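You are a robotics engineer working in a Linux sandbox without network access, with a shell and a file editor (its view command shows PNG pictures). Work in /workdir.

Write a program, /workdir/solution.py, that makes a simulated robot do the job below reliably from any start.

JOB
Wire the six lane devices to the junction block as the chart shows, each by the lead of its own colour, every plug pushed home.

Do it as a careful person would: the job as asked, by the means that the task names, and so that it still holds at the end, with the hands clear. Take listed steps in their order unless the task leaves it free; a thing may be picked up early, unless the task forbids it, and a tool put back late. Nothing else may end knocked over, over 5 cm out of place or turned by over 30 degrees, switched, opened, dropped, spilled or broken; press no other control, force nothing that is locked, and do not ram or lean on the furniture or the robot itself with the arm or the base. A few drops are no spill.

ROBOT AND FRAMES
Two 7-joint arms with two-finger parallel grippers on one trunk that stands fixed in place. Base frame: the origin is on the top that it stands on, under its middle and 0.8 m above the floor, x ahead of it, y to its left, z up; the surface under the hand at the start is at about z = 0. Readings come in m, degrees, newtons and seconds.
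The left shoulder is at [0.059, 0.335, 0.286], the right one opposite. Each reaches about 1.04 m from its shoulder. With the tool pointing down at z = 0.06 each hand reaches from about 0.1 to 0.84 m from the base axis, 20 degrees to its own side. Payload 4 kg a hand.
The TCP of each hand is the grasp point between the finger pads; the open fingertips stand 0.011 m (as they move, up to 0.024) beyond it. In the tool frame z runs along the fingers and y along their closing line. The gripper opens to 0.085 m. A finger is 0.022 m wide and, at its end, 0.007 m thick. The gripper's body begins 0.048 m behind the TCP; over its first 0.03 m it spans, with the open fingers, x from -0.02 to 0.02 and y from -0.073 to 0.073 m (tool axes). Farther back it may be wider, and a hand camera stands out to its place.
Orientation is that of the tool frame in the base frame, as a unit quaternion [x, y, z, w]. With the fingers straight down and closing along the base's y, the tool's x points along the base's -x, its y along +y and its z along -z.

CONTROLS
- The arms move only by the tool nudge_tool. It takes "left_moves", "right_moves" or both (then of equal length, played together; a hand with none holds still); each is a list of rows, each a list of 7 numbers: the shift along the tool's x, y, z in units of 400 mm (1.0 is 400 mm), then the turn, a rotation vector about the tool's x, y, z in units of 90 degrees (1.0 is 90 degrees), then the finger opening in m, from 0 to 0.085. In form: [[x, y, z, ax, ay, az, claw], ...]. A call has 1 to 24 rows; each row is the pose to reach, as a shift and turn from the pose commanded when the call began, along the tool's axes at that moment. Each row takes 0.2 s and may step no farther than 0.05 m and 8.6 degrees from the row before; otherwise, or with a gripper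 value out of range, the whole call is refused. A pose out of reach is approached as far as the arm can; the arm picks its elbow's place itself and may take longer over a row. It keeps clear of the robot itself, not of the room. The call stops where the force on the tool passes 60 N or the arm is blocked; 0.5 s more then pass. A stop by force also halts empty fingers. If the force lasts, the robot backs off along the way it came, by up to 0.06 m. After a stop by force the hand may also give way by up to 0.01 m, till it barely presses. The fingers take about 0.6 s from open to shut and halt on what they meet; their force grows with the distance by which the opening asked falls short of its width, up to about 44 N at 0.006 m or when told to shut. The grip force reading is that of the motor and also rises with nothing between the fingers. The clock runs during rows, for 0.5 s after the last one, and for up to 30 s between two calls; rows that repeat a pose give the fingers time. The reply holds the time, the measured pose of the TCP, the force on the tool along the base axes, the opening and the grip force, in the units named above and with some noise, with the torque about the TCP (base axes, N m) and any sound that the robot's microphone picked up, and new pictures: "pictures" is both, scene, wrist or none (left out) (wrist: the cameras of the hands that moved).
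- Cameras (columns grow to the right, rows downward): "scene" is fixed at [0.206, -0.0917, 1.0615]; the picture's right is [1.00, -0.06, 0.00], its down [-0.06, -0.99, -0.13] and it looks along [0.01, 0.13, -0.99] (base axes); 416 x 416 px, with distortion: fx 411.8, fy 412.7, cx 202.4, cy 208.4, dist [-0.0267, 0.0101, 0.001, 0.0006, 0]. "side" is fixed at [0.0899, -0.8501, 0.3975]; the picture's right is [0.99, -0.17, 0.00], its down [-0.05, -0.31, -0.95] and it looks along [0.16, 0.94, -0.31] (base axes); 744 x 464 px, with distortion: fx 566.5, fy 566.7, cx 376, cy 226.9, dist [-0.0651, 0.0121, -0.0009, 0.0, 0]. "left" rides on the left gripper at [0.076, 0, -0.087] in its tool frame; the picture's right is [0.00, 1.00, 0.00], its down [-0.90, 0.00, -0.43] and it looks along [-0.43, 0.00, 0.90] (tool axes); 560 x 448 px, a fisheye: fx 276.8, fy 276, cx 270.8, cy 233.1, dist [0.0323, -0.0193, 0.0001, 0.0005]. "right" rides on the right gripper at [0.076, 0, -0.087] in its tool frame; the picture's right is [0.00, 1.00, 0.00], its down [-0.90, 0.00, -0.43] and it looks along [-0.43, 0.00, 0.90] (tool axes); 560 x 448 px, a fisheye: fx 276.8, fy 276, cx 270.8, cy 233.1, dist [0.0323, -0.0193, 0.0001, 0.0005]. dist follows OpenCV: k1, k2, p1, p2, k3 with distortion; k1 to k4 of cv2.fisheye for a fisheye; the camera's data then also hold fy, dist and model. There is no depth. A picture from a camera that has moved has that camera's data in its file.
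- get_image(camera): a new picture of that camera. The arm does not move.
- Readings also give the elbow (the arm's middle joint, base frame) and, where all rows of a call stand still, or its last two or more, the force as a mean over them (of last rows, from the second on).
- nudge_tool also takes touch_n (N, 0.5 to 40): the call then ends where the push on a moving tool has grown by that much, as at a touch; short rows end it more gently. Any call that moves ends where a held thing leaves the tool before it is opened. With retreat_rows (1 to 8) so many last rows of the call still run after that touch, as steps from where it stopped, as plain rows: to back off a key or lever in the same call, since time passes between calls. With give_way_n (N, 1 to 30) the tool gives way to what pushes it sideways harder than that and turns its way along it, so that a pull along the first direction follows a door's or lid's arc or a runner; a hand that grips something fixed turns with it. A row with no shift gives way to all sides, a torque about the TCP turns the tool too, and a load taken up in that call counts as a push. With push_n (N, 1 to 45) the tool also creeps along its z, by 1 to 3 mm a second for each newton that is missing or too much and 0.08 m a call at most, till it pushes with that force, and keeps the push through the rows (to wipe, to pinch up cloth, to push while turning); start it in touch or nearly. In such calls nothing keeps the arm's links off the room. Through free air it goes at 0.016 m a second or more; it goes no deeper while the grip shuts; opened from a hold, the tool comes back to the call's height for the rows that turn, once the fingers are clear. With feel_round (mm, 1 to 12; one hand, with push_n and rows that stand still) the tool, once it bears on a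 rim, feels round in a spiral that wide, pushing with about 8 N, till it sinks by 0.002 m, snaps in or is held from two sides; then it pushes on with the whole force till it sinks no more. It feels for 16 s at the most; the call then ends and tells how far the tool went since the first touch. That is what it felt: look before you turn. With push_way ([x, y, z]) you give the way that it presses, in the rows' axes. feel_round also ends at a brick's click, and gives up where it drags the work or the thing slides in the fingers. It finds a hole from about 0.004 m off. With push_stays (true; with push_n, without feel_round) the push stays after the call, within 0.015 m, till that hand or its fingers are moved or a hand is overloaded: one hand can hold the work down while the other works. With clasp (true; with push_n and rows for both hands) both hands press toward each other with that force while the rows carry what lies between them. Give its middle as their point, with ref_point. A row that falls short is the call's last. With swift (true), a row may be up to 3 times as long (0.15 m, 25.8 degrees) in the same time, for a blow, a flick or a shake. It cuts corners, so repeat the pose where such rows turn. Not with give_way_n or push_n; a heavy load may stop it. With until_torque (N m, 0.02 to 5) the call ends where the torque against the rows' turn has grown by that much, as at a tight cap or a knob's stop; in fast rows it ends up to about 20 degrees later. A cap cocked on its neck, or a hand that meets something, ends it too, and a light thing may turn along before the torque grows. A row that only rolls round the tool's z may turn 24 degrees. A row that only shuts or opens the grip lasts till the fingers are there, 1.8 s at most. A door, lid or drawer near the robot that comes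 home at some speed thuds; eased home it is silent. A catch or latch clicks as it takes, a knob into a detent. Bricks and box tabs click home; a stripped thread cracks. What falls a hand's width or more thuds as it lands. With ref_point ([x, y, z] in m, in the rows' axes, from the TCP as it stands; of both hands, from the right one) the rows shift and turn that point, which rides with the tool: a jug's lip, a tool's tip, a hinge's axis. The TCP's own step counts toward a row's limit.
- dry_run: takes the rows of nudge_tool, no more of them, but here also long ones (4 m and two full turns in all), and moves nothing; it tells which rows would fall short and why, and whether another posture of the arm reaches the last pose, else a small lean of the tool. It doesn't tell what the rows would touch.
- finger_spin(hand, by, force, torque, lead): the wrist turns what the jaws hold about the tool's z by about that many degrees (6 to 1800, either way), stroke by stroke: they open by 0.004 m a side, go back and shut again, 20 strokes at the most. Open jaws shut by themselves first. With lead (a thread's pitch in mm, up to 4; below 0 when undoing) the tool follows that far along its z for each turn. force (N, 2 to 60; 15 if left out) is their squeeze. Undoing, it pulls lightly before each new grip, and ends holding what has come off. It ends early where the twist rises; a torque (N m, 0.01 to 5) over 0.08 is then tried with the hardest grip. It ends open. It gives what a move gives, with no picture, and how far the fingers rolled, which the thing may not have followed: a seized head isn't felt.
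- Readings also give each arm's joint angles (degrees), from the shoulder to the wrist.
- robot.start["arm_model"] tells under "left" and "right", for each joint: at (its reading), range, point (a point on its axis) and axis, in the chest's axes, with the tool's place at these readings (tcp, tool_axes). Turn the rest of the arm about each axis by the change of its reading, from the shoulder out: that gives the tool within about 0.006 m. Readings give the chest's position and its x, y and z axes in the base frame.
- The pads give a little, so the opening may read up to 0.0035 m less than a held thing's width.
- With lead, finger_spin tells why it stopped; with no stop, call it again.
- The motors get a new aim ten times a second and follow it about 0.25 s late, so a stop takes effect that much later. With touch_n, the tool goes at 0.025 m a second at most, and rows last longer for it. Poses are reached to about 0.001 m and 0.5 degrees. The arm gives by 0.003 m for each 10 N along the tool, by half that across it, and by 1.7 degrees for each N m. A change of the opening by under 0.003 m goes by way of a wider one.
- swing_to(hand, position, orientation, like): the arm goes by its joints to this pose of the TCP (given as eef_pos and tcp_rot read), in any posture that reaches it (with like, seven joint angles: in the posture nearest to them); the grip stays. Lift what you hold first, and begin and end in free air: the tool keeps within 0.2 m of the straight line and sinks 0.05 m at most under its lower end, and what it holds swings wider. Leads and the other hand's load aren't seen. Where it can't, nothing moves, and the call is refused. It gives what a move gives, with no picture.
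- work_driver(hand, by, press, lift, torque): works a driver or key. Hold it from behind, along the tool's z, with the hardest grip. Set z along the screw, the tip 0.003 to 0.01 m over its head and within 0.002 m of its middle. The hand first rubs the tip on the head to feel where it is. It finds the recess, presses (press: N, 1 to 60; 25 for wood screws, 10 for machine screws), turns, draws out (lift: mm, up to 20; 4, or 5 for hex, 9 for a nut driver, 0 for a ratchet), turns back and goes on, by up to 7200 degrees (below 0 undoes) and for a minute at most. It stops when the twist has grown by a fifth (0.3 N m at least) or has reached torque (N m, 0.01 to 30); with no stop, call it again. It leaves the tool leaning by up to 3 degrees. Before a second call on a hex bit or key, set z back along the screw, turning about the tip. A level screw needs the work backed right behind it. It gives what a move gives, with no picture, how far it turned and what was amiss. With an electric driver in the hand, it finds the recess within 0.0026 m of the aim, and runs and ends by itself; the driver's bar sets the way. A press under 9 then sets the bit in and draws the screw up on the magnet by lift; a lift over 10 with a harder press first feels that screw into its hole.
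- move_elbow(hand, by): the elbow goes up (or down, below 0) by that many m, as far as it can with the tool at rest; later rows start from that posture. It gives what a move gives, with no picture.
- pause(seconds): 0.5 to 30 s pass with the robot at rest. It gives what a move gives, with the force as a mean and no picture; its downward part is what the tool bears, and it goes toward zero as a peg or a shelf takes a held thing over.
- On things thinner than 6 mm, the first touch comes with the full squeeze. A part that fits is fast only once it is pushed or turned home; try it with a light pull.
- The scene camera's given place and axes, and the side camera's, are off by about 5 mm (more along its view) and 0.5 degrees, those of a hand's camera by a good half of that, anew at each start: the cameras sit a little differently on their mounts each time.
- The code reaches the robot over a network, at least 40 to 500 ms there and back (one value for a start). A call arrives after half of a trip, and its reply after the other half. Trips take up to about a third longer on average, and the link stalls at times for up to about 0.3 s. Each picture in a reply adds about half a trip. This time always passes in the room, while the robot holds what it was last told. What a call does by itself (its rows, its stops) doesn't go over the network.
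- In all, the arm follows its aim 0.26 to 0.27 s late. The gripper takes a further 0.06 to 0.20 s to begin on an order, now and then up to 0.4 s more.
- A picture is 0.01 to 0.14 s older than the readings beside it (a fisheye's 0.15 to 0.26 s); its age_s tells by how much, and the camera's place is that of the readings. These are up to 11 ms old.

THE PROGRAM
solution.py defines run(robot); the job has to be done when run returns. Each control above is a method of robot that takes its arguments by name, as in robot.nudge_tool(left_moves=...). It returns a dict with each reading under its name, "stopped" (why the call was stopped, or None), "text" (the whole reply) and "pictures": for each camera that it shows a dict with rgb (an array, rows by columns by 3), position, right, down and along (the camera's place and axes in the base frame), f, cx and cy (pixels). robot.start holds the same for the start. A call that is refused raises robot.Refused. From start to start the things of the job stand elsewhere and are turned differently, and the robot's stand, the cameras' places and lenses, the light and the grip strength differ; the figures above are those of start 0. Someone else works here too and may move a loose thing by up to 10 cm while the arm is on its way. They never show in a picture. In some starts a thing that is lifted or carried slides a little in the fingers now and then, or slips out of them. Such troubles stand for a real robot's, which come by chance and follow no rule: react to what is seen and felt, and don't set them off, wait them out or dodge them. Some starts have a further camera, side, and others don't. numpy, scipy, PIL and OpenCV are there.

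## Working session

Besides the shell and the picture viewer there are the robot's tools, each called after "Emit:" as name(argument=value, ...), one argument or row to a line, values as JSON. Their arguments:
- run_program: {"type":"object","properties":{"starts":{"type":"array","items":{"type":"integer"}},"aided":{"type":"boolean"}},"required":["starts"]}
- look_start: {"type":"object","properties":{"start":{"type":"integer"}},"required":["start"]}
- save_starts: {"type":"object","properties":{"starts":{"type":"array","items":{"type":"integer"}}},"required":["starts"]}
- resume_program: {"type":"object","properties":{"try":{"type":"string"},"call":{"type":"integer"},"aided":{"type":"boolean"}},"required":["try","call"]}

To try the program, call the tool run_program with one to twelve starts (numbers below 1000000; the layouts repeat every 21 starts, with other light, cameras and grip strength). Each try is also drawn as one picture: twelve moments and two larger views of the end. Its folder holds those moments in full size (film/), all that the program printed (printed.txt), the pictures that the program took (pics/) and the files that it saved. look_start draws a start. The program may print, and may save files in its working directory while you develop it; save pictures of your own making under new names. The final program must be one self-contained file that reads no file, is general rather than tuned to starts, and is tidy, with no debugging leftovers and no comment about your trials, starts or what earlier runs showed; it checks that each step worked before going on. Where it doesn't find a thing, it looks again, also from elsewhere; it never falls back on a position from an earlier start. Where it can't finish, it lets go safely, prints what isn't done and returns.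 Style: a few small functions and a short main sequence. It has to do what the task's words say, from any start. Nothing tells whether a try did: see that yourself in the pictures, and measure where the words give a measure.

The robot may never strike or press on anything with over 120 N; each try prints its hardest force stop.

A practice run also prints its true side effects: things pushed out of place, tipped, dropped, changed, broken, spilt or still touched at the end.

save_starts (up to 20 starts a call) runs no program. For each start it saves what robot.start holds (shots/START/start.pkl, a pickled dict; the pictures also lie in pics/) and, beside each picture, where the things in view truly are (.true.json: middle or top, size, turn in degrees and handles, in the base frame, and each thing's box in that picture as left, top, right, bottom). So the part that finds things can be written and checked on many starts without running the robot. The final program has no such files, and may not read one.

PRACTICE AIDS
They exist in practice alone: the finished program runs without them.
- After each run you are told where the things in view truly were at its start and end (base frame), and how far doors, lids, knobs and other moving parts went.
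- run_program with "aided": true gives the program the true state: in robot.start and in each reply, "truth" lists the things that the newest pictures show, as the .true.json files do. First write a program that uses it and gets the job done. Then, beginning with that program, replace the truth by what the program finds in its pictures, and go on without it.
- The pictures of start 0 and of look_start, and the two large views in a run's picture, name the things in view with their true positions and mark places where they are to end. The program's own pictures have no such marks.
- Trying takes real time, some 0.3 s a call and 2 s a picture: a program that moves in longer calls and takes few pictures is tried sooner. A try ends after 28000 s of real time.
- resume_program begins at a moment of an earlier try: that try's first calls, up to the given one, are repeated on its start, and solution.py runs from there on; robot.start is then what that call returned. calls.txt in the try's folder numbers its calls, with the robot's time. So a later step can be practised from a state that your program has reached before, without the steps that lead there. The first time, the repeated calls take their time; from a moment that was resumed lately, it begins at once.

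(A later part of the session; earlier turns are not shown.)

```bash
cd /workdir && ls . src dev runs && wc -l src/* && cat src/a_head.py src/c_plugs.py
```

```text
.:
dev
pics
runs
shots
solution.py
src
src_v0
start0

dev:
ba.py
build.sh
cal.pkl
cal.py
cam.py
chart.py
close.py
det.py
elbow.py
kin.py
log_hook.py
mont.py
mv.py
off.py
pics.py
rails.pkl
zone.py

runs:
003_start4
004_start4
005_start4
006_start0
006_start12
006_start16
006_start19
006_start8
006_start9
007_start4
008_start21
008_start25

src:
a_head.py
b2_chart.py
b_rail.py
c_plugs.py
d_arms.py
e_job.py
  104 src/a_head.py
   59 src/b2_chart.py
   61 src/b_rail.py
  105 src/c_plugs.py
   82 src/d_arms.py
  392 src/e_job.py
  803 total
"""Wire six lane devices to their junction block as the chart shows."""
from collections import Counter, namedtuple
from functools import lru_cache
from itertools import permutations, product
from types import SimpleNamespace

import cv2
import numpy as np
from scipy.ndimage import maximum_filter
from scipy.optimize import least_squares, linear_sum_assignment
from scipy.spatial.transform import Rotation

HANDS = {"left": 1, "right": -1}
SHOULDER = np.array([0.059, 0.335, 0.286])
UPPER_ARM, FOREARM, WRIST = 0.421, 0.314, 0.31   # the last from the wrist's middle to the TCP
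POSTURE = [-25, 25, -65, 125, 35, 50, 120]       # joint angles with room to move all over the bench
OPEN, GAP, SHUT = 0.085, 0.024, 0.0              # GAP clears a plug and fits between two plugs in the block
CARRY_Z = 0.08
UP = np.array([0.0, 0.0, 1.0])

# The rail's frame: x into the socket faces, y to the left, origin on the bench under the block's middle.
SOCKET_Y = np.array([310, 240, 170, 85, 51, 17, -17, -51, -85, -170, -240, -310]) / 1000
SOCKET_Z = 0.03
SOCKETS = np.c_[np.zeros(12), SOCKET_Y, np.full(12, SOCKET_Z)]
DEVICES = [0, 1, 2, 9, 10, 11]
PORTS = [3, 4, 5, 6, 7, 8]
CHART_ROW = np.array([0.108, 0, 0.274])          # the middle of the chart's first row
CHART_DOWN = -np.array([0.259, 0, 0.966])
LAMP = np.array([[-0.41, 0.52, 0.7], [-0.31, 1.5, 0.8]])   # corners of the gantry's lamp, near the left elbow
SWATCH_Y, PAPER_Y, DIGIT_Y = -0.01, -0.118, -0.156

HUES = {"red": -5, "yellow": 48, "green": 135, "blue": 215}
COLOURS = [*HUES, "white", "black"]
DEBUG = {}

Plug = namedtuple("Plug", "pose colour trust")
Grip = namedtuple("Grip", "hand lean flip")
Entry = namedtuple("Entry", "along across opening clean")


class Trouble(Exception):
    """A step that the job cannot do without has failed."""


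def turn(yaw=0.0, pitch=0.0):
    return Rotation.from_euler("ZY", np.stack(np.broadcast_arrays(yaw, pitch), -1), degrees=True)


def tool(yaw=0.0, lean=0.0):
    """Fingers down, camera behind; a lean above 0 takes the wrist back."""
    return turn(yaw, 180 - lean)


def place(pose, points):
    """Points of a frame that stands on the bench at (x, y, yaw), in the base frame."""
    return np.asarray(points, float) @ turn(pose[2]).as_matrix().T + [pose[0], pose[1], 0]


def seen_from(pose, points):
    """The reverse of `place`."""
    return (points - [pose[0], pose[1], 0]) @ turn(pose[2]).as_matrix()


def grid(corner, across, down, columns, rows):
    u, v = np.meshgrid(np.arange(columns), np.arange(rows))
    return np.asarray(corner) + u[..., None] * across + v[..., None] * down


def unit(v):
    return v / (np.linalg.norm(v, axis=-1, keepdims=True) + 1e-12)


# ---------------------------------------------------------------- cameras

class View:
    """A hand camera's picture; `mount` corrects its stated place and axes."""

    def __init__(self, picture, mount=np.zeros(6)):
        self.picture, self.rgb = picture, picture["rgb"].astype(np.float32)
        stated = np.array([picture["right"], picture["down"], picture["along"]], float)
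        self.eye = picture["position"] + mount[:3] @ stated
        self.axes = Rotation.from_rotvec(mount[3:]).as_matrix().T @ stated

    def pixels(self, points):
        p, k = self.picture, self.picture["dist"]
        seen = (points - self.eye) @ self.axes.T
        radius = np.hypot(seen[..., 0], seen[..., 1]) + 1e-12
        angle = np.arctan2(radius, seen[..., 2])
        scale = angle * np.polyval([k[3], k[2], k[1], k[0], 1], angle * angle) / radius
        return seen[..., :2] * scale[..., None] * [p["f"], p["fy"]] + [p["cx"], p["cy"]]

    def colours(self, points):
        """The picture's colours at a two-dimensional array of points."""
        return cv2.remap(self.rgb, self.pixels(points).astype(np.float32), None, cv2.INTER_LINEAR)

    def shows(self, points):
        """Which points lie inside the lens's circle and are not hidden by the hand's own open fingers."""
        p, (u, v) = self.picture, np.moveaxis(self.pixels(points), -1, 0)
        rows, columns = p["rgb"].shape[:2]
        across, down = (u - p["cx"]) / p["f"], (v - p["cy"]) / p["fy"]
        fingers = down > np.interp(abs(across), [0.17, 0.25, 0.27, 0.5, 0.62, 1.0], [0.55, 0.3, 0.1, 0.1, 0.28, 0.4])
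        return (np.hypot(across, down) < 1.04) & ~fingers & (u > 2) & (u < columns - 3) & (v > 2) & (v < rows - 3)


# ---------------------------------------------------------------- plugs
# A plug's pose is (x, y, z, yaw, pitch) of its body's middle; its own x runs from the boot to the pin.

def plug_edges():
    """Samples along the edges of the body and the sides of the boot: point, way, two face normals, radius."""
    x, y, z = np.eye(3)
    edges = [(a * x + 6 * (s * y + t * z), x, s * y, t * z, 2) for a in (-12, -6, 0, 6, 12) for s in (-1, 1) for t in (-1, 1)]
    for u, v in ((y, z), (z, y)):
        edges += [(14 * s * x + 6 * t * v + a * u, u, s * x, t * v, 2) for s in (-1, 1) for t in (-1, 1)
                  for a in ((-4.5, -1.5, 1.5, 4.5) if s > 0 else (-5.8, 5.8))]
    edges += [(-a * x, s * x, 0 * x, 0 * x, 4.7 - (a - 16) * 0.16) for a in (20, 23, 26) for s in (-1, 1)]
    point, way, first, second, radius = (np.array(column, float) for column in zip(*edges))
    return point / 1000, way, first, second, radius[:, None] / 1000


EDGES = plug_edges()
TOP = grid([-0.011, -0.004, 0.008], [0.0044, 0, 0], [0, 0.004, 0], 6, 3).reshape(-1, 3)
BOOT = grid([-0.026, -0.001, 0.001], [0.002, 0, 0], [0, 0.002, 0], 3, 2).reshape(-1, 3)
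ZONE = grid([-0.08, -0.05, 0.002], [0, 0.001, 0], [0.001, 0, 0], 101, 171)
BENCH = grid([0, 0.6, 0.012], [0, -0.002, 0], [-0.002, 0, 0], 600, 200)


def on_plugs(poses, points):
    """Points in plugs' own axes, in the base frame: one row for each pose."""
    return points @ turn(poses[:, 3], poses[:, 4]).as_matrix().transpose(0, 2, 1) + poses[:, None, :3]


def outline(view, poses, margin):
    """The colours `margin` inside and outside the outline of a plug at each pose, and which samples count."""
    point, way, first, second, radius = EDGES
    sight = unit(turn(poses[:, 3], poses[:, 4]).inv().apply(view.eye - poses[:, :3])[:, None] - point)
    normal = unit(np.cross(way, sight))
    normal *= np.where((normal * (first + second)).sum(-1, keepdims=True) < 0, -1, 1)
    counts = (sight * first).sum(-1) * (sight * second).sum(-1) <= 0
    return *(view.colours(on_plugs(poses, point + normal * (radius + side * margin))) for side in (-1, 1)), counts


def edge_scores(view, poses, margin):
    inside, outside, counts = outline(view, poses, margin)
    contrast = np.linalg.norm(np.sqrt(inside + 4) - np.sqrt(outside + 4), axis=-1)
    return (counts * contrast / (contrast + 1.5)).sum(1) / counts.sum(1)


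def fit_plug(view, pose, spread, rounds=6, score=edge_scores):
    """The pose near `pose` whose outline lies best on the picture's edges."""
    random, pixel = np.random.default_rng(0), np.linalg.norm(pose[:3] - view.eye) / view.picture["f"]
    best = pose
    for shrink in 0.6 ** np.arange(rounds):
        poses = np.vstack([best, best + shrink * np.asarray(spread) * random.normal(size=(120, 5))])
        scores = score(view, poses, max(1.3 * pixel, 0.6 * shrink * max(spread[:3])))
        best = poses[scores.argmax()]
    return best


def judge_plug(view, pose):
    """(colour, trust from 0 to 1) of the plug that the picture may show at this pose."""
    poses, pixel = pose[None], np.linalg.norm(pose[:3] - view.eye) / view.picture["f"]
    top, boot, pin = (view.colours(on_plugs(poses, points))[0] for points in (TOP, BOOT, BOOT * [-1, 1, 1]))
    _, outside, counts = outline(view, poses, 0.004)
    body, ground = np.median(top, 0), np.median(outside[counts], 0)
    costs = colour_costs(body, ground)
    apart = np.linalg.norm(np.sqrt(body) - np.sqrt(ground)) + np.clip(ground.min() - 215, 0, 20) / 10
    uneven = np.linalg.norm(np.sqrt(top) - np.sqrt(body), axis=1).mean() / (apart + 1)
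    dark, darker = np.median(boot.max(1)) / (np.array([ground.max(), np.median(pin.max(1))]) + 1)
    edge = edge_scores(view, poses, 1.5 * pixel)[0]
    DEBUG['judge'] = (edge, costs.min(), apart, uneven, dark, body, ground)
    doubts = np.clip([1.4 - costs.min(), apart - 0.7, 1.4 - 2 * uneven, 3.2 - 3.3 * dark, max(1.45 - 0.5 * darker, 0.7)], 0, 1)
    return COLOURS[costs.argmin()], edge * doubts.prod()


def oddness(view, points):
    """How much each point of a 2 mm grid differs from the bench round it."""
    image = view.colours(points).astype(np.uint8)
    return np.linalg.norm(np.sqrt(image + 4.0) - np.sqrt(cv2.medianBlur(image, 25) + 4.0), axis=-1).astype(np.float32)


def clutter(view, points):
    """From 0 to 1: whether a cord or an edge, rather than a soft shadow, is at each point of a 1 mm grid."""
    image = np.log(view.colours(points) + 40)
    bend = cv2.GaussianBlur(image, (0, 0), 1.2) - cv2.GaussianBlur(image, (0, 0), 2.4)
    return np.clip(20 * np.linalg.norm(3 * bend - 2 * bend.mean(2, keepdims=True), axis=-1) - 1.3, 0, 1)


def spots_on_bench(view, rail):
    """Places in front of the rail where something thicker than a cord stands out from the bench."""
    points = place(rail, BENCH)
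    odd = cv2.GaussianBlur(cv2.morphologyEx(oddness(view, points), cv2.MORPH_OPEN, np.ones((3, 3))), (0, 0), 2.5)
    near = np.linalg.norm((points - view.eye)[..., :2], axis=-1) < 1.5 * view.eye[2]
    peaks = (odd == maximum_filter(odd, 9)) & (odd > 0.7) & near & view.shows(points)
    peaks[:4] = False
    return points[peaks][np.argsort(-odd[peaks])[:40]]


def plug_at(view, spot):
    """The best guess at a plug lying on the bench with its body or its boot at this spot."""
    poses = np.array([[spot[0], spot[1], 0.008, yaw, 0] for yaw in range(-180, 180, 15)], float)
    shifts = np.array([[along, across, 0] for along in (-8, -4, 0, 4, 8, 18, 22) for across in (-3, 0, 3)]) / 1000
    poses = np.c_[on_plugs(poses, shifts).reshape(-1, 3), np.repeat(poses[:, 3:], len(shifts), 0)]
    dark = view.colours(on_plugs(poses, BOOT)).max(2).mean(1)
    scores = edge_scores(view, poses, 0.0025) * (1 - 0.3 * np.minimum(dark / np.percentile(dark, 75), 1))
    facing = np.cos(np.radians(poses[:, 3] - poses[scores.argmax(), 3]))
    fits = [fit_plug(view, poses[(scores * among).argmax()], [0.003, 0.003, 0, 8, 0], 5) for among in (facing > 0, facing < 0)]
    return max((Plug(pose, *judge_plug(view, pose)) for pose in fits), key=lambda plug: plug.trust)
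```

```bash
cd /workdir && cat src/d_arms.py src/e_job.py dev/log_hook.py dev/build.sh
```

```text
# ---------------------------------------------------------------- arms

class Arms:
    """Moves the hands to poses in the base frame and keeps the newest readings."""

    def __init__(self, robot):
        self.robot, self.reply = robot, robot.start
        self.aim = {hand: self.pose(hand) for hand in HANDS}
        self.opening, self.popped = dict.fromkeys(HANDS, OPEN), False

    def read(self, hand, name):
        return np.array(self.reply[f"{hand}_{name}"])

    def pose(self, hand):
        return self.read(hand, "eef_pos"), Rotation.from_quat(self.read(hand, "tcp_rot"))

    def way(self, hand, position, orientation):
        """The shift and the turn from the commanded pose to this one, in the tool's axes."""
        back = self.aim[hand][1].inv()
        return np.r_[back.apply(position - self.aim[hand][0]), (back * orientation).as_rotvec(degrees=True)]

    def row(self, hand, way):
        return [*map(float, way / ([0.4] * 3 + [90] * 3)), self.opening[hand]]

    def reaches(self, hand, poses):
        rows = [self.row(hand, self.way(hand, *pose)) for pose in poses]
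        return "fall short" not in self.robot.dry_run(**{f"{hand}_moves": rows})["text"]

    def move(self, goals, step=0.035, rest=0, pictures="none", **options):
        """Take hands straight to {hand: (position, orientation)}; True if nothing cut the move short."""
        ways = {hand: self.way(hand, *goal) for hand, goal in goals.items()}
        count = max(max(np.linalg.norm(way[:3]) / step, np.linalg.norm(way[3:]) / 7) for way in ways.values())
        if count > 18:
            half = {hand: ((self.aim[hand][0] + goals[hand][0]) / 2,
                           self.aim[hand][1] * Rotation.from_rotvec(way[3:] / 2, degrees=True)) for hand, way in ways.items()}
            return self.move(half, step, **options) and self.move(goals, step, rest, pictures, **options)
        shares = np.r_[np.linspace(0, 1, int(count) + 2)[1:], np.ones(rest)]
        rows = {f"{hand}_moves": [self.row(hand, share * way) for share in shares] for hand, way in ways.items()}
        self.reply = self.robot.nudge_tool(**rows, pictures=pictures, **options)
        self.popped |= "pop" in str(self.reply.get("heard"))
        done = not self.reply["stopped"] and "out of reach" not in self.reply["text"]
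        self.aim.update(goals if done else {hand: self.pose(hand) for hand in goals})
        return done

    def move_exactly(self, hand, position, orientation, **options):
        for _ in range(3):
            if not self.move({hand: (position, orientation)}, rest=1, **options):
                return False
            if np.linalg.norm(self.pose(hand)[0] - position) < 0.0018:
                break
            self.aim[hand] = self.pose(hand)
        return True

    def shift(self, hand, by, **options):
        return self.move({hand: (self.aim[hand][0] + by, self.aim[hand][1])}, **options)

    def grip(self, hand, opening):
        """Open or shut the fingers; gives the width at which they stand."""
        self.opening[hand] = opening
        self.move({hand: self.aim[hand]}, rest=1)
        return self.read(hand, "gripper_width")

    def swing(self, hand, position, orientation):
        self.reply = self.robot.swing_to(hand=hand, position=position.tolist(), orientation=orientation.as_quat().tolist(), like=POSTURE)
        self.aim[hand] = self.pose(hand)

    def unwind(self, hand):
        """An arm that has passed over its shoulder has little room left: swing it back."""
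        if abs(self.read(hand, "joint angles")[0]) > 100:
            self.swing(hand, *self.aim[hand])

    def look(self, frame, x, y, z, yaw=0, lean=0):
        """[(hand, picture)] from mirrored poses in a frame that stands on the bench."""
        self.opening = dict.fromkeys(HANDS, OPEN)
        goals = {hand: (place(frame, [x, side * y, z]), tool(frame[2] + side * yaw, lean)) for hand, side in HANDS.items()}
        self.move(goals, rest=3, pictures="wrist")
        return [(hand, self.picture(hand)) for hand in HANDS]

    def picture(self, hand):
        return self.reply["pictures"].get(hand) or self.robot.get_image(camera=hand)["pictures"][hand]


# ---------------------------------------------------------------- looking round

def locate_rail(arms):
    for x, y in [(0.35, 0.14), (0.32, 0.11), (0.36, 0.18)]:
        pictures = arms.look((0, -0.06, 0), x, y, 0.17, lean=14)
        for hand in HANDS:
            arms.unwind(hand)
        votes, rail = max((find_rail(View(picture)) for _, picture in pictures), key=lambda found: found[0])
        LOGP('rail', votes, rail)
        if votes > 7:
            return rail, pictures
    raise Trouble("the row of sockets is not in sight")


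def calibrate(arms, rail, pictures):
    """Measure the rail from close by and correct both hand cameras on its sockets."""
    mounts = dict.fromkeys(HANDS, np.zeros(6))
    for aside in (0, 0.04, -0.03):
        for x, y, z, yaw, lean in [(-0.06, 0.17, 0.08, 0, 12), (-0.07, 0.2, 0.07, -25, 8),
                                   (-0.07, 0.2, 0.07, 30, 8), (-0.05, 0.24, 0.06, 0, 0)]:
            pictures += arms.look(rail, x, y + aside, z, yaw, lean)
        for reach in (0.012, 0.003):
            rail, mounts, support = adjust(pictures, rail, mounts, reach)
        LOGP('survey', rail, mounts, support)
        if support >= 14:
            return rail, mounts, [View(picture, mounts[hand]) for hand, picture in pictures]
    raise Trouble("the sockets are not clear in the pictures")


def learn_wiring(arms, rail, mounts, views):
    homes = {hand: (place(rail, [-0.06, side * 0.18, 0.2]), tool(rail[2])) for hand, side in HANDS.items()}
    arms.move(homes)
    for hand, y in [("right", -0.2), ("left", 0.16), ("right", -0.13)]:
        arms.swing(hand, place(rail, [-0.08, y, 0.38]), tool(rail[2], 35))
        chart = View(arms.picture(hand), mounts[hand])
        arms.swing(hand, *homes[hand])
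        try:
            return read_chart(chart, views, rail)
        except Trouble as trouble:
            print(f"Looking again: {trouble}.")
    raise Trouble("the chart cannot be read")


def free_sockets(job, colour):
    return [socket for socket in job.wiring[colour] if socket not in job.seated]


def seated_pose(job, socket):
    return np.r_[place(job.rail, SOCKETS[socket] - [0.016, 0, 0]), job.rail[2], 0]


def views_from(job, x, y, z, lean):
    return [View(picture, job.mounts[hand]) for hand, picture in job.arms.look(job.rail, x, y, z, lean=lean)]


def plugs_in(job, view, spots):
    """The plugs at these spots, without those that sit in sockets."""
    taken = np.array([seated_pose(job, socket)[:3] for socket in job.seated]).reshape(-1, 3)
    taken += (taken - view.eye) * 0.022 / (view.eye[2] - SOCKET_Z)
    plugs = [plug_at(view, spot) for spot in spots if all(np.linalg.norm(taken - spot, axis=1) > 0.013)]
    return [plug for plug in plugs if plug.trust > 0.3 and all(np.linalg.norm(taken - plug.pose[:3], axis=1) > 0.013)]


def loose_plugs(job):
    """The plugs that lie on the bench; looks from more places while some are missing."""
    found, job.views = [], []
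    for x, y, lean in [(-0.06, 0.18, -5), (-0.08, 0.29, -15), (-0.13, 0.12, -20)]:
        views = views_from(job, x, y, 0.2, lean)
        found += [plug for view in views for plug in plugs_in(job, view, spots_on_bench(view, job.rail))]
        job.views += views
        plugs = []
        for plug in sorted(found, key=lambda plug: -plug.trust):
            apart = all(np.linalg.norm(plug.pose[:2] - other.pose[:2]) > 0.015 for other in plugs)
            if apart and sum(other.colour == plug.colour for other in plugs) < len(free_sockets(job, plug.colour)):
                plugs.append(plug)
        LOGP('plugs', ' '.join(f"{p.colour[:3]}({p.pose[0]*1000:.0f},{p.pose[1]*1000:.0f},{p.pose[3]:.0f}){p.trust*100:.0f}" for p in plugs))
        if sum(plug.trust > 0.45 for plug in plugs) == 12 - len(job.seated):
            break
    return plugs


def looks_home(job, views, colour, socket):
    """Whether a picture shows a plug of this colour right up against this socket."""
    home = seated_pose(job, socket)
    for view in views:
        if view.shows(home[:3]) and abs(view.eye[1] - home[1]) < 0.22:
            pose = fit_plug(view, home, [0.002, 0.001, 0, 2, 0])
            seen, trust = judge_plug(view, pose)
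            LOGP('home?', socket, colour, seen, round(trust, 2), pose - home)
            if seen == colour and trust > 0.3 and np.linalg.norm(pose[:2] - home[:2]) < 0.0025:
                return True
    return False


# ---------------------------------------------------------------- choosing

def socket_for(job, plug, plugs):
    """A lead's left plug goes to its left socket."""
    free = free_sockets(job, plug.colour)
    for other in plugs:
        if other is not plug and other.colour == plug.colour:
            return free[int(plug.pose[1] < other.pose[1])]
    return min(free, key=lambda socket: abs(seated_pose(job, socket)[1] - plug.pose[1]))


def cord_between(first, second):
    """Roughly where a lead lies, from pin to pin, when its plugs are at these poses."""
    ends = on_plugs(np.array([first, second]), np.array([[0.016, 0, 0], [-1, 0, 0]]))[..., :2]
    t = np.linspace(0, 1, 80)[:, None]
    for bulge in np.arange(0.05, 0.4, 0.01):
        a, b = ends[:, 0] + bulge * (ends[:, 1] - ends[:, 0])
        cord = (1 - t) ** 3 * ends[0, 0] + 3 * t * (1 - t) * ((1 - t) * a + t * b) + t ** 3 * ends[1, 0]
        if np.linalg.norm(np.diff(cord, axis=0), axis=1).sum() > 0.48:
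            break
    return cord


def hindrance(job, plugs, colour, seated, loose):
    """How much a lead with its plugs at these poses would lie in the way of each loose plug."""
    if not seated:
        return np.zeros(len(plugs))
    cord = cord_between(*(seated + loose + seated)[:2])
    out = np.min([np.linalg.norm(cord - pose[:2], axis=1) for pose in seated], 0)
    width, poses = 0.022 + 0.1 * out, np.array([plug.pose for plug in plugs])
    zones = on_plugs(poses, np.outer([-0.03, 0, 0.03], [1, 0, 0]))[:, :, None, :2]
    cover = 0.022 / width * np.exp(-(np.linalg.norm(zones - cord, axis=-1) / width) ** 2)
    own = np.array([plug.colour == colour for plug in plugs])
    cover[own, :, 45:] = 0
    cramped = np.interp(seen_from(job.rail, poses[:, :3])[:, 0], [-0.1, -0.06], [1, 4])
    dragged = 3 * np.maximum(np.linalg.norm(poses[:, :2] - seated[0][:2], axis=1) - 0.26, 0)
    return cover.max(2).mean(1) * cramped + own * dragged


def next_move(job, plugs):
    """(plug, socket) to begin the order of work in which cords come down least on plugs still to be picked."""
    sockets = [socket_for(job, plug, plugs) for plug in plugs]
    goals = [seated_pose(job, socket) for socket in sockets]
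    leads = {colour: frozenset(k for k, plug in enumerate(plugs) if plug.colour == colour) for colour in COLOURS}

    @lru_cache(None)
    def lead_costs(colour, moved):
        seated = [seated_pose(job, socket) for socket in job.wiring[colour] if socket in job.seated]
        loose = leads[colour] - moved
        costs = hindrance(job, plugs, colour, seated + [goals[k] for k in moved], [plugs[k].pose for k in loose])
        for k, mate in permutations(loose, 2):
            costs[k] += 0.3 * ((goals[k][1] > plugs[mate].pose[1]) != (plugs[k].pose[1] > plugs[mate].pose[1]))
        return costs

    @lru_cache(None)
    def costs_after(moved):
        now = sum(lead_costs(colour, moved & lead) for colour, lead in leads.items())
        return {k: now[k] + min(costs_after(moved | {k}).values(), default=0) for k in range(len(plugs)) if k not in moved}

    costs = [cost + 0.1 * np.linalg.norm(goals[k][:2] - plugs[k].pose[:2]) + max(job.tries[sockets[k]] - 1, 0)
             + (plugs[k].trust < 0.45) for k, cost in costs_after(frozenset()).items()]
    LOGP('costs', ' '.join(f"{p.colour[:3]}{s}:{c:.2f}" for c, p, s in zip(costs, plugs, sockets)))
    return plugs[np.argmin(costs)], sockets[np.argmin(costs)]


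def grip_pose(pose, grip):
    """The tool's pose with the fingertips on both sides of a plug."""
    orientation = tool(pose[3] + grip.flip, grip.lean)
    middle = on_plugs(pose[None], np.array([[-0.002, 0, 0]]))[0, 0]
    return middle - orientation.apply([0, 0, 0.022]) + 0.008 * abs(np.sin(np.radians(grip.lean))) * UP, orientation


def hover_pose(pose, grip):
    """The tool's pose that has the camera above and behind a plug, clear of the bench's glare."""
    orientation = tool(pose[3] + grip.flip, grip.lean - 15 * (-15 < grip.lean <= 0))
    eye = pose[:3] + turn(pose[3] + grip.flip).apply([-0.064, 0, 0.185])
    return eye - orientation.apply([0.076, 0, -0.087]), orientation


def within_reach(job, hand, position, orientation):
    """Whether the arm is neither folded nor stretched at this pose, and its elbow clear of the lamp."""
    shoulder = SHOULDER * [1, HANDS[hand], 1]
    arm = position - orientation.apply([0, 0, WRIST]) - shoulder
    length, way = np.linalg.norm(arm), unit(arm)
    if not 0.255 < length < 0.69:
        return False
    along = (UPPER_ARM ** 2 - FOREARM ** 2 + length ** 2) / (2 * length)
    raised = along * way + np.sqrt(UPPER_ARM ** 2 - along ** 2) * unit(UP - way[2] * way)
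    elbows = seen_from(job.rail, shoulder + Rotation.from_rotvec(np.outer([-15, -25, -35], way), degrees=True).apply(raised))
    return np.linalg.norm(elbows - np.clip(elbows, *LAMP), axis=1).min() > 0.065


def choose_grip(job, pose, goal):
    """The plainest way of holding a plug that an arm can manage, or None."""
    here, there = seen_from(job.rail, np.array([pose[:3], goal[:3]]))[:, 1]
    hands = sorted((hand for hand in HANDS if HANDS[hand] * here > -0.13), key=lambda hand: -HANDS[hand] * (here + there))
    for flip, lean, hand in product((0, 180), (0, -12, 12, -24, 24), hands):
        grip = Grip(hand, lean, flip)
        position, orientation = grip_pose(pose, grip)
        poses = [hover_pose(pose, grip), (position, orientation), (np.r_[position[:2], CARRY_Z], orientation)]
        if all(within_reach(job, hand, *one) for one in poses) and job.arms.reaches(hand, poses):
            return grip
    return None


def choose_entry(job, view, pose, again):
    """Where round the plug the fingers can come down on bare bench; `again` asks for another way than the straight one."""
    along, across = ZONE[..., 0], abs(ZONE[..., 1])
    points = on_plugs(pose[None], ZONE.reshape(-1, 3)).reshape(ZONE.shape)
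    own = across < np.interp(along, [-0.08, -0.03, -0.022, 0.021, 0.022, 0.031, 0.032], [0.014, 0.009, 0.0135, 0.0135, 0.008, 0.008, 0])
    top = (across < 0.0025) & (abs(along - 0.002) < 0.009)
    busy = clutter(view, points) * (top | ~own)
    cost = 400 * np.hypot(along, across) + 20 * again * (abs(along) < 0.025)
    cost += 1000 * (seen_from(job.rail, points)[..., 0] > -0.014 - 0.065 * abs(np.sin(np.radians(pose[3] - job.rail[2]))))
    straddling, shut = (cv2.boxFilter(busy, -1, size, normalize=False) for size in [(37, 29), (15, 31)])
    straddling[(across > 0) | (abs(along) > 0.055)] = shut[(along < 0.042) | (along > 0.065) | (across > 0.03)] = np.inf
    opening, met = min([(GAP, straddling), (SHUT, shut)], key=lambda way: (way[1] + cost).min())
    best = np.unravel_index((met + cost).argmin(), cost.shape)
    covered = along[best] < 0 and busy[top].sum() > 20
    LOGP('entry', ZONE[best][:2], opening, 'met', met[best].round(), 'straight', straddling[80, 50].round(), 'top', busy[top].sum().round())
    return Entry(*ZONE[best][:2], opening, met[best] < 40 and not covered)


def bare_place(job, near):
    """The pose of a plug on bare bench in easy reach, close to the point `near`."""
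    points = place(job.rail, BENCH)
    odd = np.min([np.where(view.shows(points), np.clip(oddness(view, points) - 0.8, 0, 1), 1) for view in job.views], 0)
    cost = cv2.blur(odd, (25, 35)) + 0.5 * np.linalg.norm((points - near)[..., :2], axis=-1)
    cost += sum(0.2 * (np.linalg.norm((points - plug.pose[:3])[..., :2], axis=-1) < 0.05) for plug in job.plugs)
    cost += (BENCH[..., 0] > -0.08) | (np.hypot(points[..., 0] - SHOULDER[0], abs(points[..., 1]) - SHOULDER[1]) < 0.29)
    return np.r_[points.reshape(-1, 3)[cost.argmin(), :2], 0.008, job.rail[2], 0]


# ---------------------------------------------------------------- picking and plugging

def visit(job, hand, pose, **options):
    """Take one hand to a pose while the other waits at its own end of the rail."""
    goals = {other: (place(job.rail, [-0.05, side * 0.3, 0.17]), tool(job.rail[2], -10)) for other, side in HANDS.items()}
    return job.arms.move({**goals, hand: pose}, **options)


def hover(job, plug, socket):
    """Bring a hand over a plug and measure it anew: (pose, grip, view), or None if it is not there."""
    pose = plug.pose
    for _ in range(3):
        grip = choose_grip(job, pose, seated_pose(job, socket))
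        LOGP('grip', grip)
        if grip is None or not visit(job, grip.hand, hover_pose(pose, grip), rest=3):
            return None
        view = View(job.arms.picture(grip.hand), job.mounts[grip.hand])
        spots = [spot for spot in spots_on_bench(view, job.rail) if np.linalg.norm(spot[:2] - pose[:2]) < 0.04]
        seen = [other for other in plugs_in(job, view, [pose[:3], *spots]) if other.colour == plug.colour]
        LOGP('hover', [(p.pose.round(4).tolist(), round(p.trust, 2)) for p in seen])
        if not seen:
            return None
        best = max(seen, key=lambda other: other.trust - 5 * np.linalg.norm(other.pose[:2] - pose[:2]))
        before, pose = pose, fit_plug(view, best.pose, [0.001, 0.001, 0, 2, 0])
        if np.linalg.norm(pose[:2] - before[:2]) < 0.012 and np.cos(np.radians(pose[3] - before[3])) > 0.97:
            return pose, grip, view
    return None


def straddle(job, pose, grip, entry):
    """Come down at the entry and slide to the plug's middle, brushing cords aside; True if the bench was reached."""
    arms, hand = job.arms, grip.hand
    position, orientation = grip_pose(pose, grip)
    along, across = turn(pose[3]).apply([[entry.along, 0, 0], [0, entry.across, 0]])
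    arms.opening[hand] = entry.opening
    if not (arms.move_exactly(hand, position + along + across + 0.035 * UP, orientation)
            and arms.shift(hand, -0.035 * UP, touch_n=6)):
        return False
    if entry.opening == SHUT:
        arms.shift(hand, -across, touch_n=5)
        arms.grip(hand, GAP)
    if abs(entry.along) > 0.001:
        arms.move({hand: (position, orientation)}, touch_n=5)
    return True


def holds(arms, hand):
    return abs(arms.read(hand, "gripper_width") - 0.016) < 0.0025


def carry(job, hand, position, orientation):
    """Lift the plug over the others and bring it above this pose of the tool."""
    arms = job.arms
    return (arms.shift(hand, (CARRY_Z - arms.aim[hand][0][2]) * UP, step=0.02)
            and arms.move({hand: (np.r_[position[:2], CARRY_Z], orientation)}, step=0.03) and holds(arms, hand))


def push_home(job, hand):
    """Push the held plug into the socket before it; True if it then stands a light pull."""
    arms, inward = job.arms, turn(job.rail[2]).apply([1.0, 0, 0])
    arms.move({hand: arms.aim[hand]}, rest=4, push_n=18, push_way=[-1, 0, 0], feel_round=5)
    arms.aim[hand] = arms.pose(hand)
    home, force = arms.aim[hand][0], arms.read(hand, "ft_force")
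    LOGP('push', seen_from(job.rail, home), force, arms.reply.get('heard'), arms.reply.get(f'the {hand} tool went since the first touch'))
    arms.shift(hand, -0.004 * inward, rest=2)
    fast = (arms.read(hand, "ft_force") - force) @ inward > 3 and (home - arms.pose(hand)[0]) @ inward < 0.0015
    LOGP('pull', fast, arms.pose(hand)[0] - home, arms.read(hand, "ft_force"), arms.reply.get('heard'))
    if fast:
        arms.shift(hand, 0.0055 * inward, rest=1)
    return fast


def plug_in(job, hand, socket, height):
    """Seat the plug that is held with the tool `height` above its middle."""
    arms, orientation = job.arms, tool(job.rail[2])
    clear, before = place(job.rail, SOCKETS[socket] + [[-0.05, 0, height], [-0.036, 0, height]])
    if not (carry(job, hand, clear, orientation) and arms.move_exactly(hand, before, orientation, step=0.012) and holds(arms, hand)):
        return False
    if push_home(job, hand):
        return True
    arms.move({hand: (clear, orientation)}, step=0.01)
    return False


def lay_down(job, grip, near):
    position, orientation = grip_pose(bare_place(job, near), grip)
    LOGP('lay down', position)
    if carry(job, grip.hand, position, orientation):
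        job.arms.move({grip.hand: (position + 0.001 * UP, orientation)}, touch_n=4)


def let_go(arms, hand):
    arms.grip(hand, GAP)
    arms.shift(hand, max(0.1 - arms.aim[hand][0][2], 0) * UP - [0.004, 0, 0], step=0.02)


def wire(job, plug, socket):
    """Try to seat one plug. One that is hemmed in is drawn free instead, one that is badly held is laid down."""
    arms, tries, goal = job.arms, job.tries[socket], seated_pose(job, socket)
    job.tries[socket] += 1
    found = hover(job, plug, socket)
    if found is None:
        return
    pose, grip, view = found
    hand, entry = grip.hand, choose_entry(job, view, pose, tries % 3 == 2)
    if straddle(job, pose, grip, entry) and arms.grip(hand, SHUT) > 0.003:
        off = arms.pose(hand)[0] - grip_pose(pose, grip)[0]
        LOGP('pick', off, arms.read(hand, 'gripper_width'))
        if not (holds(arms, hand) and np.linalg.norm(off) < 0.008 and (entry.clean or tries > 2)):
            LOGP('TUG')
            arms.shift(hand, -0.05 * unit(turn([pose[3], job.rail[2], job.rail[2]]).apply([1.0, 0, 0]).sum(0)), touch_n=5)
        elif (not (grip.lean or grip.flip) and within_reach(job, hand, *grip_pose(goal, grip))
              and plug_in(job, hand, socket, 0.022 + off[2])):
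            job.seated.add(socket)
        elif holds(arms, hand):
            lay_down(job, grip, (pose[:3] + goal[:3]) / 2)
    let_go(arms, hand)


def feels_home(job, socket):
    """Take hold of whatever sits in a socket, push it home and try it."""
    arms, hand = job.arms, "left" if SOCKET_Y[socket] > 0 else "right"
    position, orientation = grip_pose(seated_pose(job, socket), Grip(hand, 0, 0))
    arms.opening[hand] = GAP
    visit(job, hand, (position + 0.06 * UP - [0.01, 0, 0], orientation))
    fast = (arms.move_exactly(hand, position + 0.025 * UP - [0.004, 0, 0], orientation) and arms.shift(hand, -0.025 * UP, touch_n=5)
            and arms.grip(hand, SHUT) > 0.013 and push_home(job, hand))
    let_go(arms, hand)
    LOGP('FELT', socket, fast)
    return fast


def inspect(job):
    """Look at every socket, and feel those that do not look as they are thought to be."""
    job.arms.popped, views = False, views_from(job, -0.04, 0.17, 0.15, 0)
    for colour, sockets in job.wiring.items():
        for socket in sockets:
            if looks_home(job, views, colour, socket) != (socket in job.seated):
                (job.seated.add if feels_home(job, socket) else job.seated.discard)(socket)


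def wire_all(job):
    for _ in range(30):
        job.plugs = loose_plugs(job)
        if job.plugs:
            plug, socket = next_move(job, job.plugs)
            LOGP('>>>', plug.colour, socket)
            wire(job, plug, socket)
            if socket not in job.seated: LOGP('MISS')
        if job.arms.popped or len(job.seated) == 12 or not job.plugs:
            inspect(job)
        if len(job.seated) == 12:
            return
        if sum(job.tries.values()) - len(job.seated) > 7 or not job.plugs: return


def run(robot):
    arms = Arms(robot)
    rail, mounts, views = calibrate(arms, *locate_rail(arms))
    wiring = learn_wiring(arms, rail, mounts, views)
    LOGP(wiring)
    job = SimpleNamespace(arms=arms, rail=rail, mounts=mounts, wiring=wiring, seated=set(), tries=Counter(), views=[], plugs=[])
    wire_all(job)
    arms.look(rail, -0.06, 0.18, 0.2)
    LOGP('END', len(job.seated), sum(job.tries.values()))


import pickle as _pk, time as _tm
np.set_printoptions(precision=4, suppress=True, linewidth=200)
class _Log:
    def __init__(s, robot):
        s._r = robot; s.start = robot.start; s.Refused = robot.Refused; s.log = [('start', {}, robot.start)]; s.t = 0; s.lines = []
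    def __getattr__(s, name):
        f = getattr(s._r, name)
        def call(**k):
            o = f(**k); s.t = o.get('t', s.t)
            small = dict(o); small['pictures'] = {h: {**p, 'rgb': cv2.imencode('.png', p['rgb'])[1]} for h, p in o.get('pictures', {}).items()}
            s.log.append((name, k, small))
            if o.get('heard') not in (None, 'snap'): LOGP('HEARD', o['heard'])
            if o.get('stopped') and 'sank' not in o['stopped']: LOGP('STOP', o['stopped'])
            if name != 'dry_run' and 'out of reach' in o['text']: LOGP('REACH', [l for l in o['text'].split('\n') if 'reach' in l])
            if name == 'dry_run' and 'fall short' in o['text']: LOGP('DRY', o['text'][:200])
            return o
        return call
LOG = None
def LOGP(*a):
    if LOG is not None:
        LOG.lines.append(f'[{len(LOG.log)-1} {LOG.t:.0f}s] ' + ' '.join(map(str, a)))
        if a[0] in ('END',): print(*a)
_run = run
def run(robot):
    global LOG
    LOG = r = _Log(robot); t = _tm.time()
    try: _run(r)
    finally:
        _pk.dump(r.log, open('log.pkl', 'wb')); open('trace.txt', 'w').write('\n'.join(r.lines) + '\n'); print('real time', round(_tm.time() - t), 'cpu', round(_tm.process_time()))
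#!/bin/sh
cd /workdir; cat src/a_head.py src/b_rail.py src/b2_chart.py src/c_plugs.py src/d_arms.py src/e_job.py dev/log_hook.py > solution.py; python3 -c "import solution" && wc -l solution.py
```

```bash
cd /workdir && cat src/b_rail.py src/b2_chart.py; cat dev/off.py dev/pics.py dev/zone.py
```

```text
# ---------------------------------------------------------------- rail and chart

def dark_spots(grey, radius):
    """How much darker each place is than the darkest point of a ring round it, from 0 to 1."""
    smooth = cv2.GaussianBlur(grey, (0, 0), radius / 4)
    ring = np.zeros((2 * radius + 1,) * 2, np.uint8)
    cv2.circle(ring, (radius, radius), radius, 1)
    around = cv2.erode(smooth, ring)
    return np.clip((around - smooth) / (around + 10), 0, 1)


def find_rail(view):
    """The rail's pose at which most sockets fall on dark spots, and how many do."""
    best = (0, None)
    for yaw in (0, -3, 3, -6, 6):
        for x in np.arange(0.35, 0.58, 0.005):
            strip = place((x, 0, yaw), grid([0, 0.6, SOCKET_Z + 0.018], [0, -0.001, 0], [0, 0, -0.001], 1200, 37))
            spots = dark_spots(view.colours(strip).mean(2), 6)
            spots = np.minimum(cv2.dilate(spots, np.ones((3, 3))) / 0.15, 1)[8:-8]
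            votes = sum(spots[:, k:k + 580] for k in np.round(310 - 1000 * SOCKET_Y).astype(int)).max(0)
            if votes.max() > best[0]:
                middle = place((x, 0, yaw), [0, 0.29 - votes.argmax() / 1000, 0])
                best = (votes.max(), np.array([middle[0], middle[1], yaw]))
    return best


def find_hole(view, rail, socket, reach):
    """The pixel of a socket's hole within `reach` of where it is expected, or None."""
    step, n = 0.00025, int(reach / 0.00025) + 21
    patch = place(rail, grid(SOCKETS[socket] + [0, n * step, n * step], [0, -step, 0], [0, 0, -step], 2 * n + 1, 2 * n + 1))
    if unit(patch[n, n] - view.eye)[0] < 0.4:
        return None
    hole = cv2.GaussianBlur((np.hypot(*np.mgrid[-20:21, -20:21]) > 12).astype(np.float32), (0, 0), 3)
    match = cv2.matchTemplate(view.colours(patch).mean(2), hole, cv2.TM_CCOEFF_NORMED)
    row, column = np.unravel_index(match.argmax(), match.shape)
    if match.max() < 0.85 or {row, column} & {0, len(match) - 1}:
        return None
    return view.pixels(patch[row + 20, column + 20])


def adjust(pictures, rail, mounts, reach):
    """Fit the rail's pose and both camera mounts to the holes in [(hand, picture)]."""
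    holes = [(hand, picture, socket, find_hole(View(picture, mounts[hand]), rail, socket, reach))
             for hand, picture in pictures for socket in range(12)]
    holes = [hole for hole in holes if hole[3] is not None]

    def unpack(x):
        return x[:3], {"left": x[3:9], "right": x[9:]}

    def misfit(x):
        pose, mount = unpack(x)
        sockets = place(pose, SOCKETS)
        pixels = [View(picture, mount[hand]).pixels(sockets[k]) - seen for hand, picture, k, seen in holes]
        return np.concatenate(pixels + [x[3:] / np.tile([0.02] * 3 + [0.03] * 3, 2)])

    fit = least_squares(misfit, np.r_[rail, mounts["left"], mounts["right"]], loss="soft_l1", f_scale=0.3, x_scale="jac")
    close = np.hypot(*fit.fun[:-12].reshape(-1, 2).T) < 0.8
    support = min(sum(ok for ok, hole in zip(close, holes) if hole[0] == hand) for hand in HANDS)
    return *unpack(fit.x), support


def colour_costs(rgb, neutral):
    """How unlike each lead colour `rgb` is, beside something neutral in the same light."""
    tint = np.log(rgb + 25) - 0.5 * np.log(neutral + 25)
    chroma = complex(tint[0] - (tint[1] + tint[2]) / 2, 0.866 * (tint[1] - tint[2]))
    vivid = np.clip((abs(chroma) - 0.1) / 0.2, 0, 1)
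    bright = np.clip((rgb.sum() / (neutral.sum() + 1) - 0.7) / 0.25, 0, 1)
    costs = {name: 1 - vivid + abs(np.angle(chroma / np.exp(1j * np.radians(hue)))) for name, hue in HUES.items()}
    costs.update(white=vivid + 1 - bright, black=vivid + bright)
    return np.array([costs[name] for name in COLOURS])


def name_colours(samples):
    """The colour names of six (rgb, neutral) samples, each name once."""
    costs = np.array([colour_costs(*sample) for sample in samples])
    rows, names = linear_sum_assignment(costs)
    if costs[rows, names].max() > 0.9:
        raise Trouble("the colours on the chart or on the devices are not clear")
    return [COLOURS[k] for k in names]


def patch_colour(view, rail, middle, down):
    points = place(rail, grid(middle + np.array([0, 0.01, 0]), [0, -0.002, 0], down, 11, 2))
    return np.median(view.colours(points).reshape(-1, 3), 0)


def device_colours(views, rail):
    """The colour of the band at each device's foot."""
    samples = []
    for socket in DEVICES:
        clear = [view for view in views if find_hole(view, rail, socket, 0.002) is not None]
        if not clear:
            raise Trouble("a device is not in sight")
        samples.append([np.median([patch_colour(view, rail, [0, SOCKET_Y[socket], z], -0.001 * UP) for view in clear], 0)
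                        for z in (0.009, 0.019)])
    return name_colours(samples)


def read_chart(chart, views, rail):
    """{colour: its two sockets, left first}; the chart's digits are matched with those on the block."""
    rows = CHART_ROW + np.outer(range(6), 0.0296 * CHART_DOWN)
    colours = name_colours([[patch_colour(chart, rail, row + [0, y, 0], 0.002 * CHART_DOWN) for y in (SWATCH_Y, PAPER_Y)]
                            for row in rows])
    digits = [chart.colours(place(rail, grid(row + [0, DIGIT_Y + 0.016, 0] - 0.02 * CHART_DOWN,
                                             [0, -0.0005, 0], 0.0005 * CHART_DOWN, 65, 81))).mean(2) for row in rows]
    likeness = np.zeros((6, 6))
    for k, port in enumerate(PORTS):
        for view in views:
            if find_hole(view, rail, port, 0.002) is not None:
                glyph = view.colours(place(rail, grid([0, SOCKET_Y[port] + 0.0063, 0.0595], [0, -0.00035, 0], -0.00035 * UP, 37, 54)))
                matches = [cv2.matchTemplate(digit, glyph.mean(2), cv2.TM_CCOEFF_NORMED).max() for digit in digits]
                likeness[:, k] = np.maximum(likeness[:, k], matches)
    ports = linear_sum_assignment(-likeness)[1]
    DEBUG['likeness'] = likeness
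    if likeness[range(6), ports].min() < 0.6:
        raise Trouble("the chart's port numbers are not clear")
    devices = dict(zip(device_colours(views, rail), DEVICES))
    return {colour: sorted([devices[colour], PORTS[port]]) for colour, port in zip(colours, ports)}


import sys,re,time; sys.path.insert(0,'/workdir/dev'); sys.path.insert(0,'/workdir')
import solution
from solution import *
from pics import load
from mont import mont
array=np.array
W={'yellow':[0,4],'blue':[1,6],'red':[2,3],'white':[5,9],'green':[8,10],'black':[7,11]}
def setup(run):
    log=load(run); T=open(f'/workdir/runs/{run}/trace.txt').read().split('\n')
    m=[re.search(r'survey \[(.*?)\] (\{.*\})',l) for l in T if 'survey' in l][-1]; rail=np.array(m[1].split(),float); mounts=eval(m[2])
    return log,T,SimpleNamespace(rail=rail,mounts=mounts,wiring=W,seated=set(),tries=Counter(),views=[],plugs=[])
def verbose(on=True): solution.LOGP=(lambda *a:print('   ',*a)) if on else (lambda *a:None)
import sys,pickle,cv2,numpy as np
sys.path.insert(0,'/workdir/dev')
from mont import mont
def load(run):
    log=pickle.load(open(f'/workdir/runs/{run}/log.pkl','rb'))
    for n,k,o in log[1:]:
        for h,p in o.get('pictures',{}).items():
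            if p['rgb'].ndim<3: p['rgb']=cv2.imdecode(p['rgb'],1)
    return log
if __name__=='__main__':
    # usage: cols scale run:idx[l|r] ...
    ims=[]; cache={}
    for a in sys.argv[3:]:
        if ':' in a: run,a=a.split(':')
        if run not in cache: cache={run:load(run)}
        log=cache[run]; want=a[-1] if a[-1] in 'lr' else ''; i=int(a.rstrip('lr'))
        for h,p in log[i][2]['pictures'].items():
            if h.startswith(want):
                im=p['rgb'][:330,:,::-1].copy(); cv2.putText(im,f'{run[-7:]} {i} {h}',(3,322),0,0.55,(0,255,255),1); ims.append(im)
    mont(ims,'/tmp/m1.png',int(sys.argv[1]),float(sys.argv[2]))
import sys,re,ast; sys.path.insert(0,'/workdir/dev'); sys.path.insert(0,'/workdir')
from solution import *
from pics import load
from mont import mont
array=np.array
def hovers(run):
    log=load(run); T=open(f'/workdir/runs/{run}/trace.txt').read().split('\n')
    m=re.search(r'survey \[(.*?)\] (\{.*\})',T[0]); rail=np.array(m[1].split(),float); mounts=eval(m[2])
    for l in T:
        m=re.match(r'\[(\d+) \d+s\] hover (\[\(.*)',l)
        if m:
            i=int(m[1]); pose=np.array(max(eval(m[2]),key=lambda p:p[1])[0]); (h,p),=log[i][2]['pictures'].items()
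            yield i,View(p,mounts[h]),pose,rail
def cords(view,points):
    image=np.log(view.colours(points)+40)
    bend=cv2.GaussianBlur(image,(0,0),1.2)-cv2.GaussianBlur(image,(0,0),2.4)
    grey=bend.mean(2,keepdims=True)
    return np.linalg.norm(3*bend-2*grey,axis=-1)*20
if __name__=='__main__':
  ims=[]
  for run in sys.argv[1:]:
    for i,v,pose,rail in hovers(run):
        pts=on_plugs(pose[None],grid([-0.09,-0.05,0.002],[0,0.001,0],[0.001,0,0],101,161).reshape(-1,3)).reshape(161,101,3)
        a=v.colours(pts).astype(np.uint8)[:,:,::-1].copy(); c=cords(v,pts)
        b=cv2.applyColorMap(np.clip(c*64,0,255).astype(np.uint8),cv2.COLORMAP_JET)
        cv2.putText(a,str(i),(2,12),0,0.45,(0,0,255),1)
        ims.append(np.vstack([a,b]))
  mont(ims,'/tmp/m1.png',14,1.15)
```

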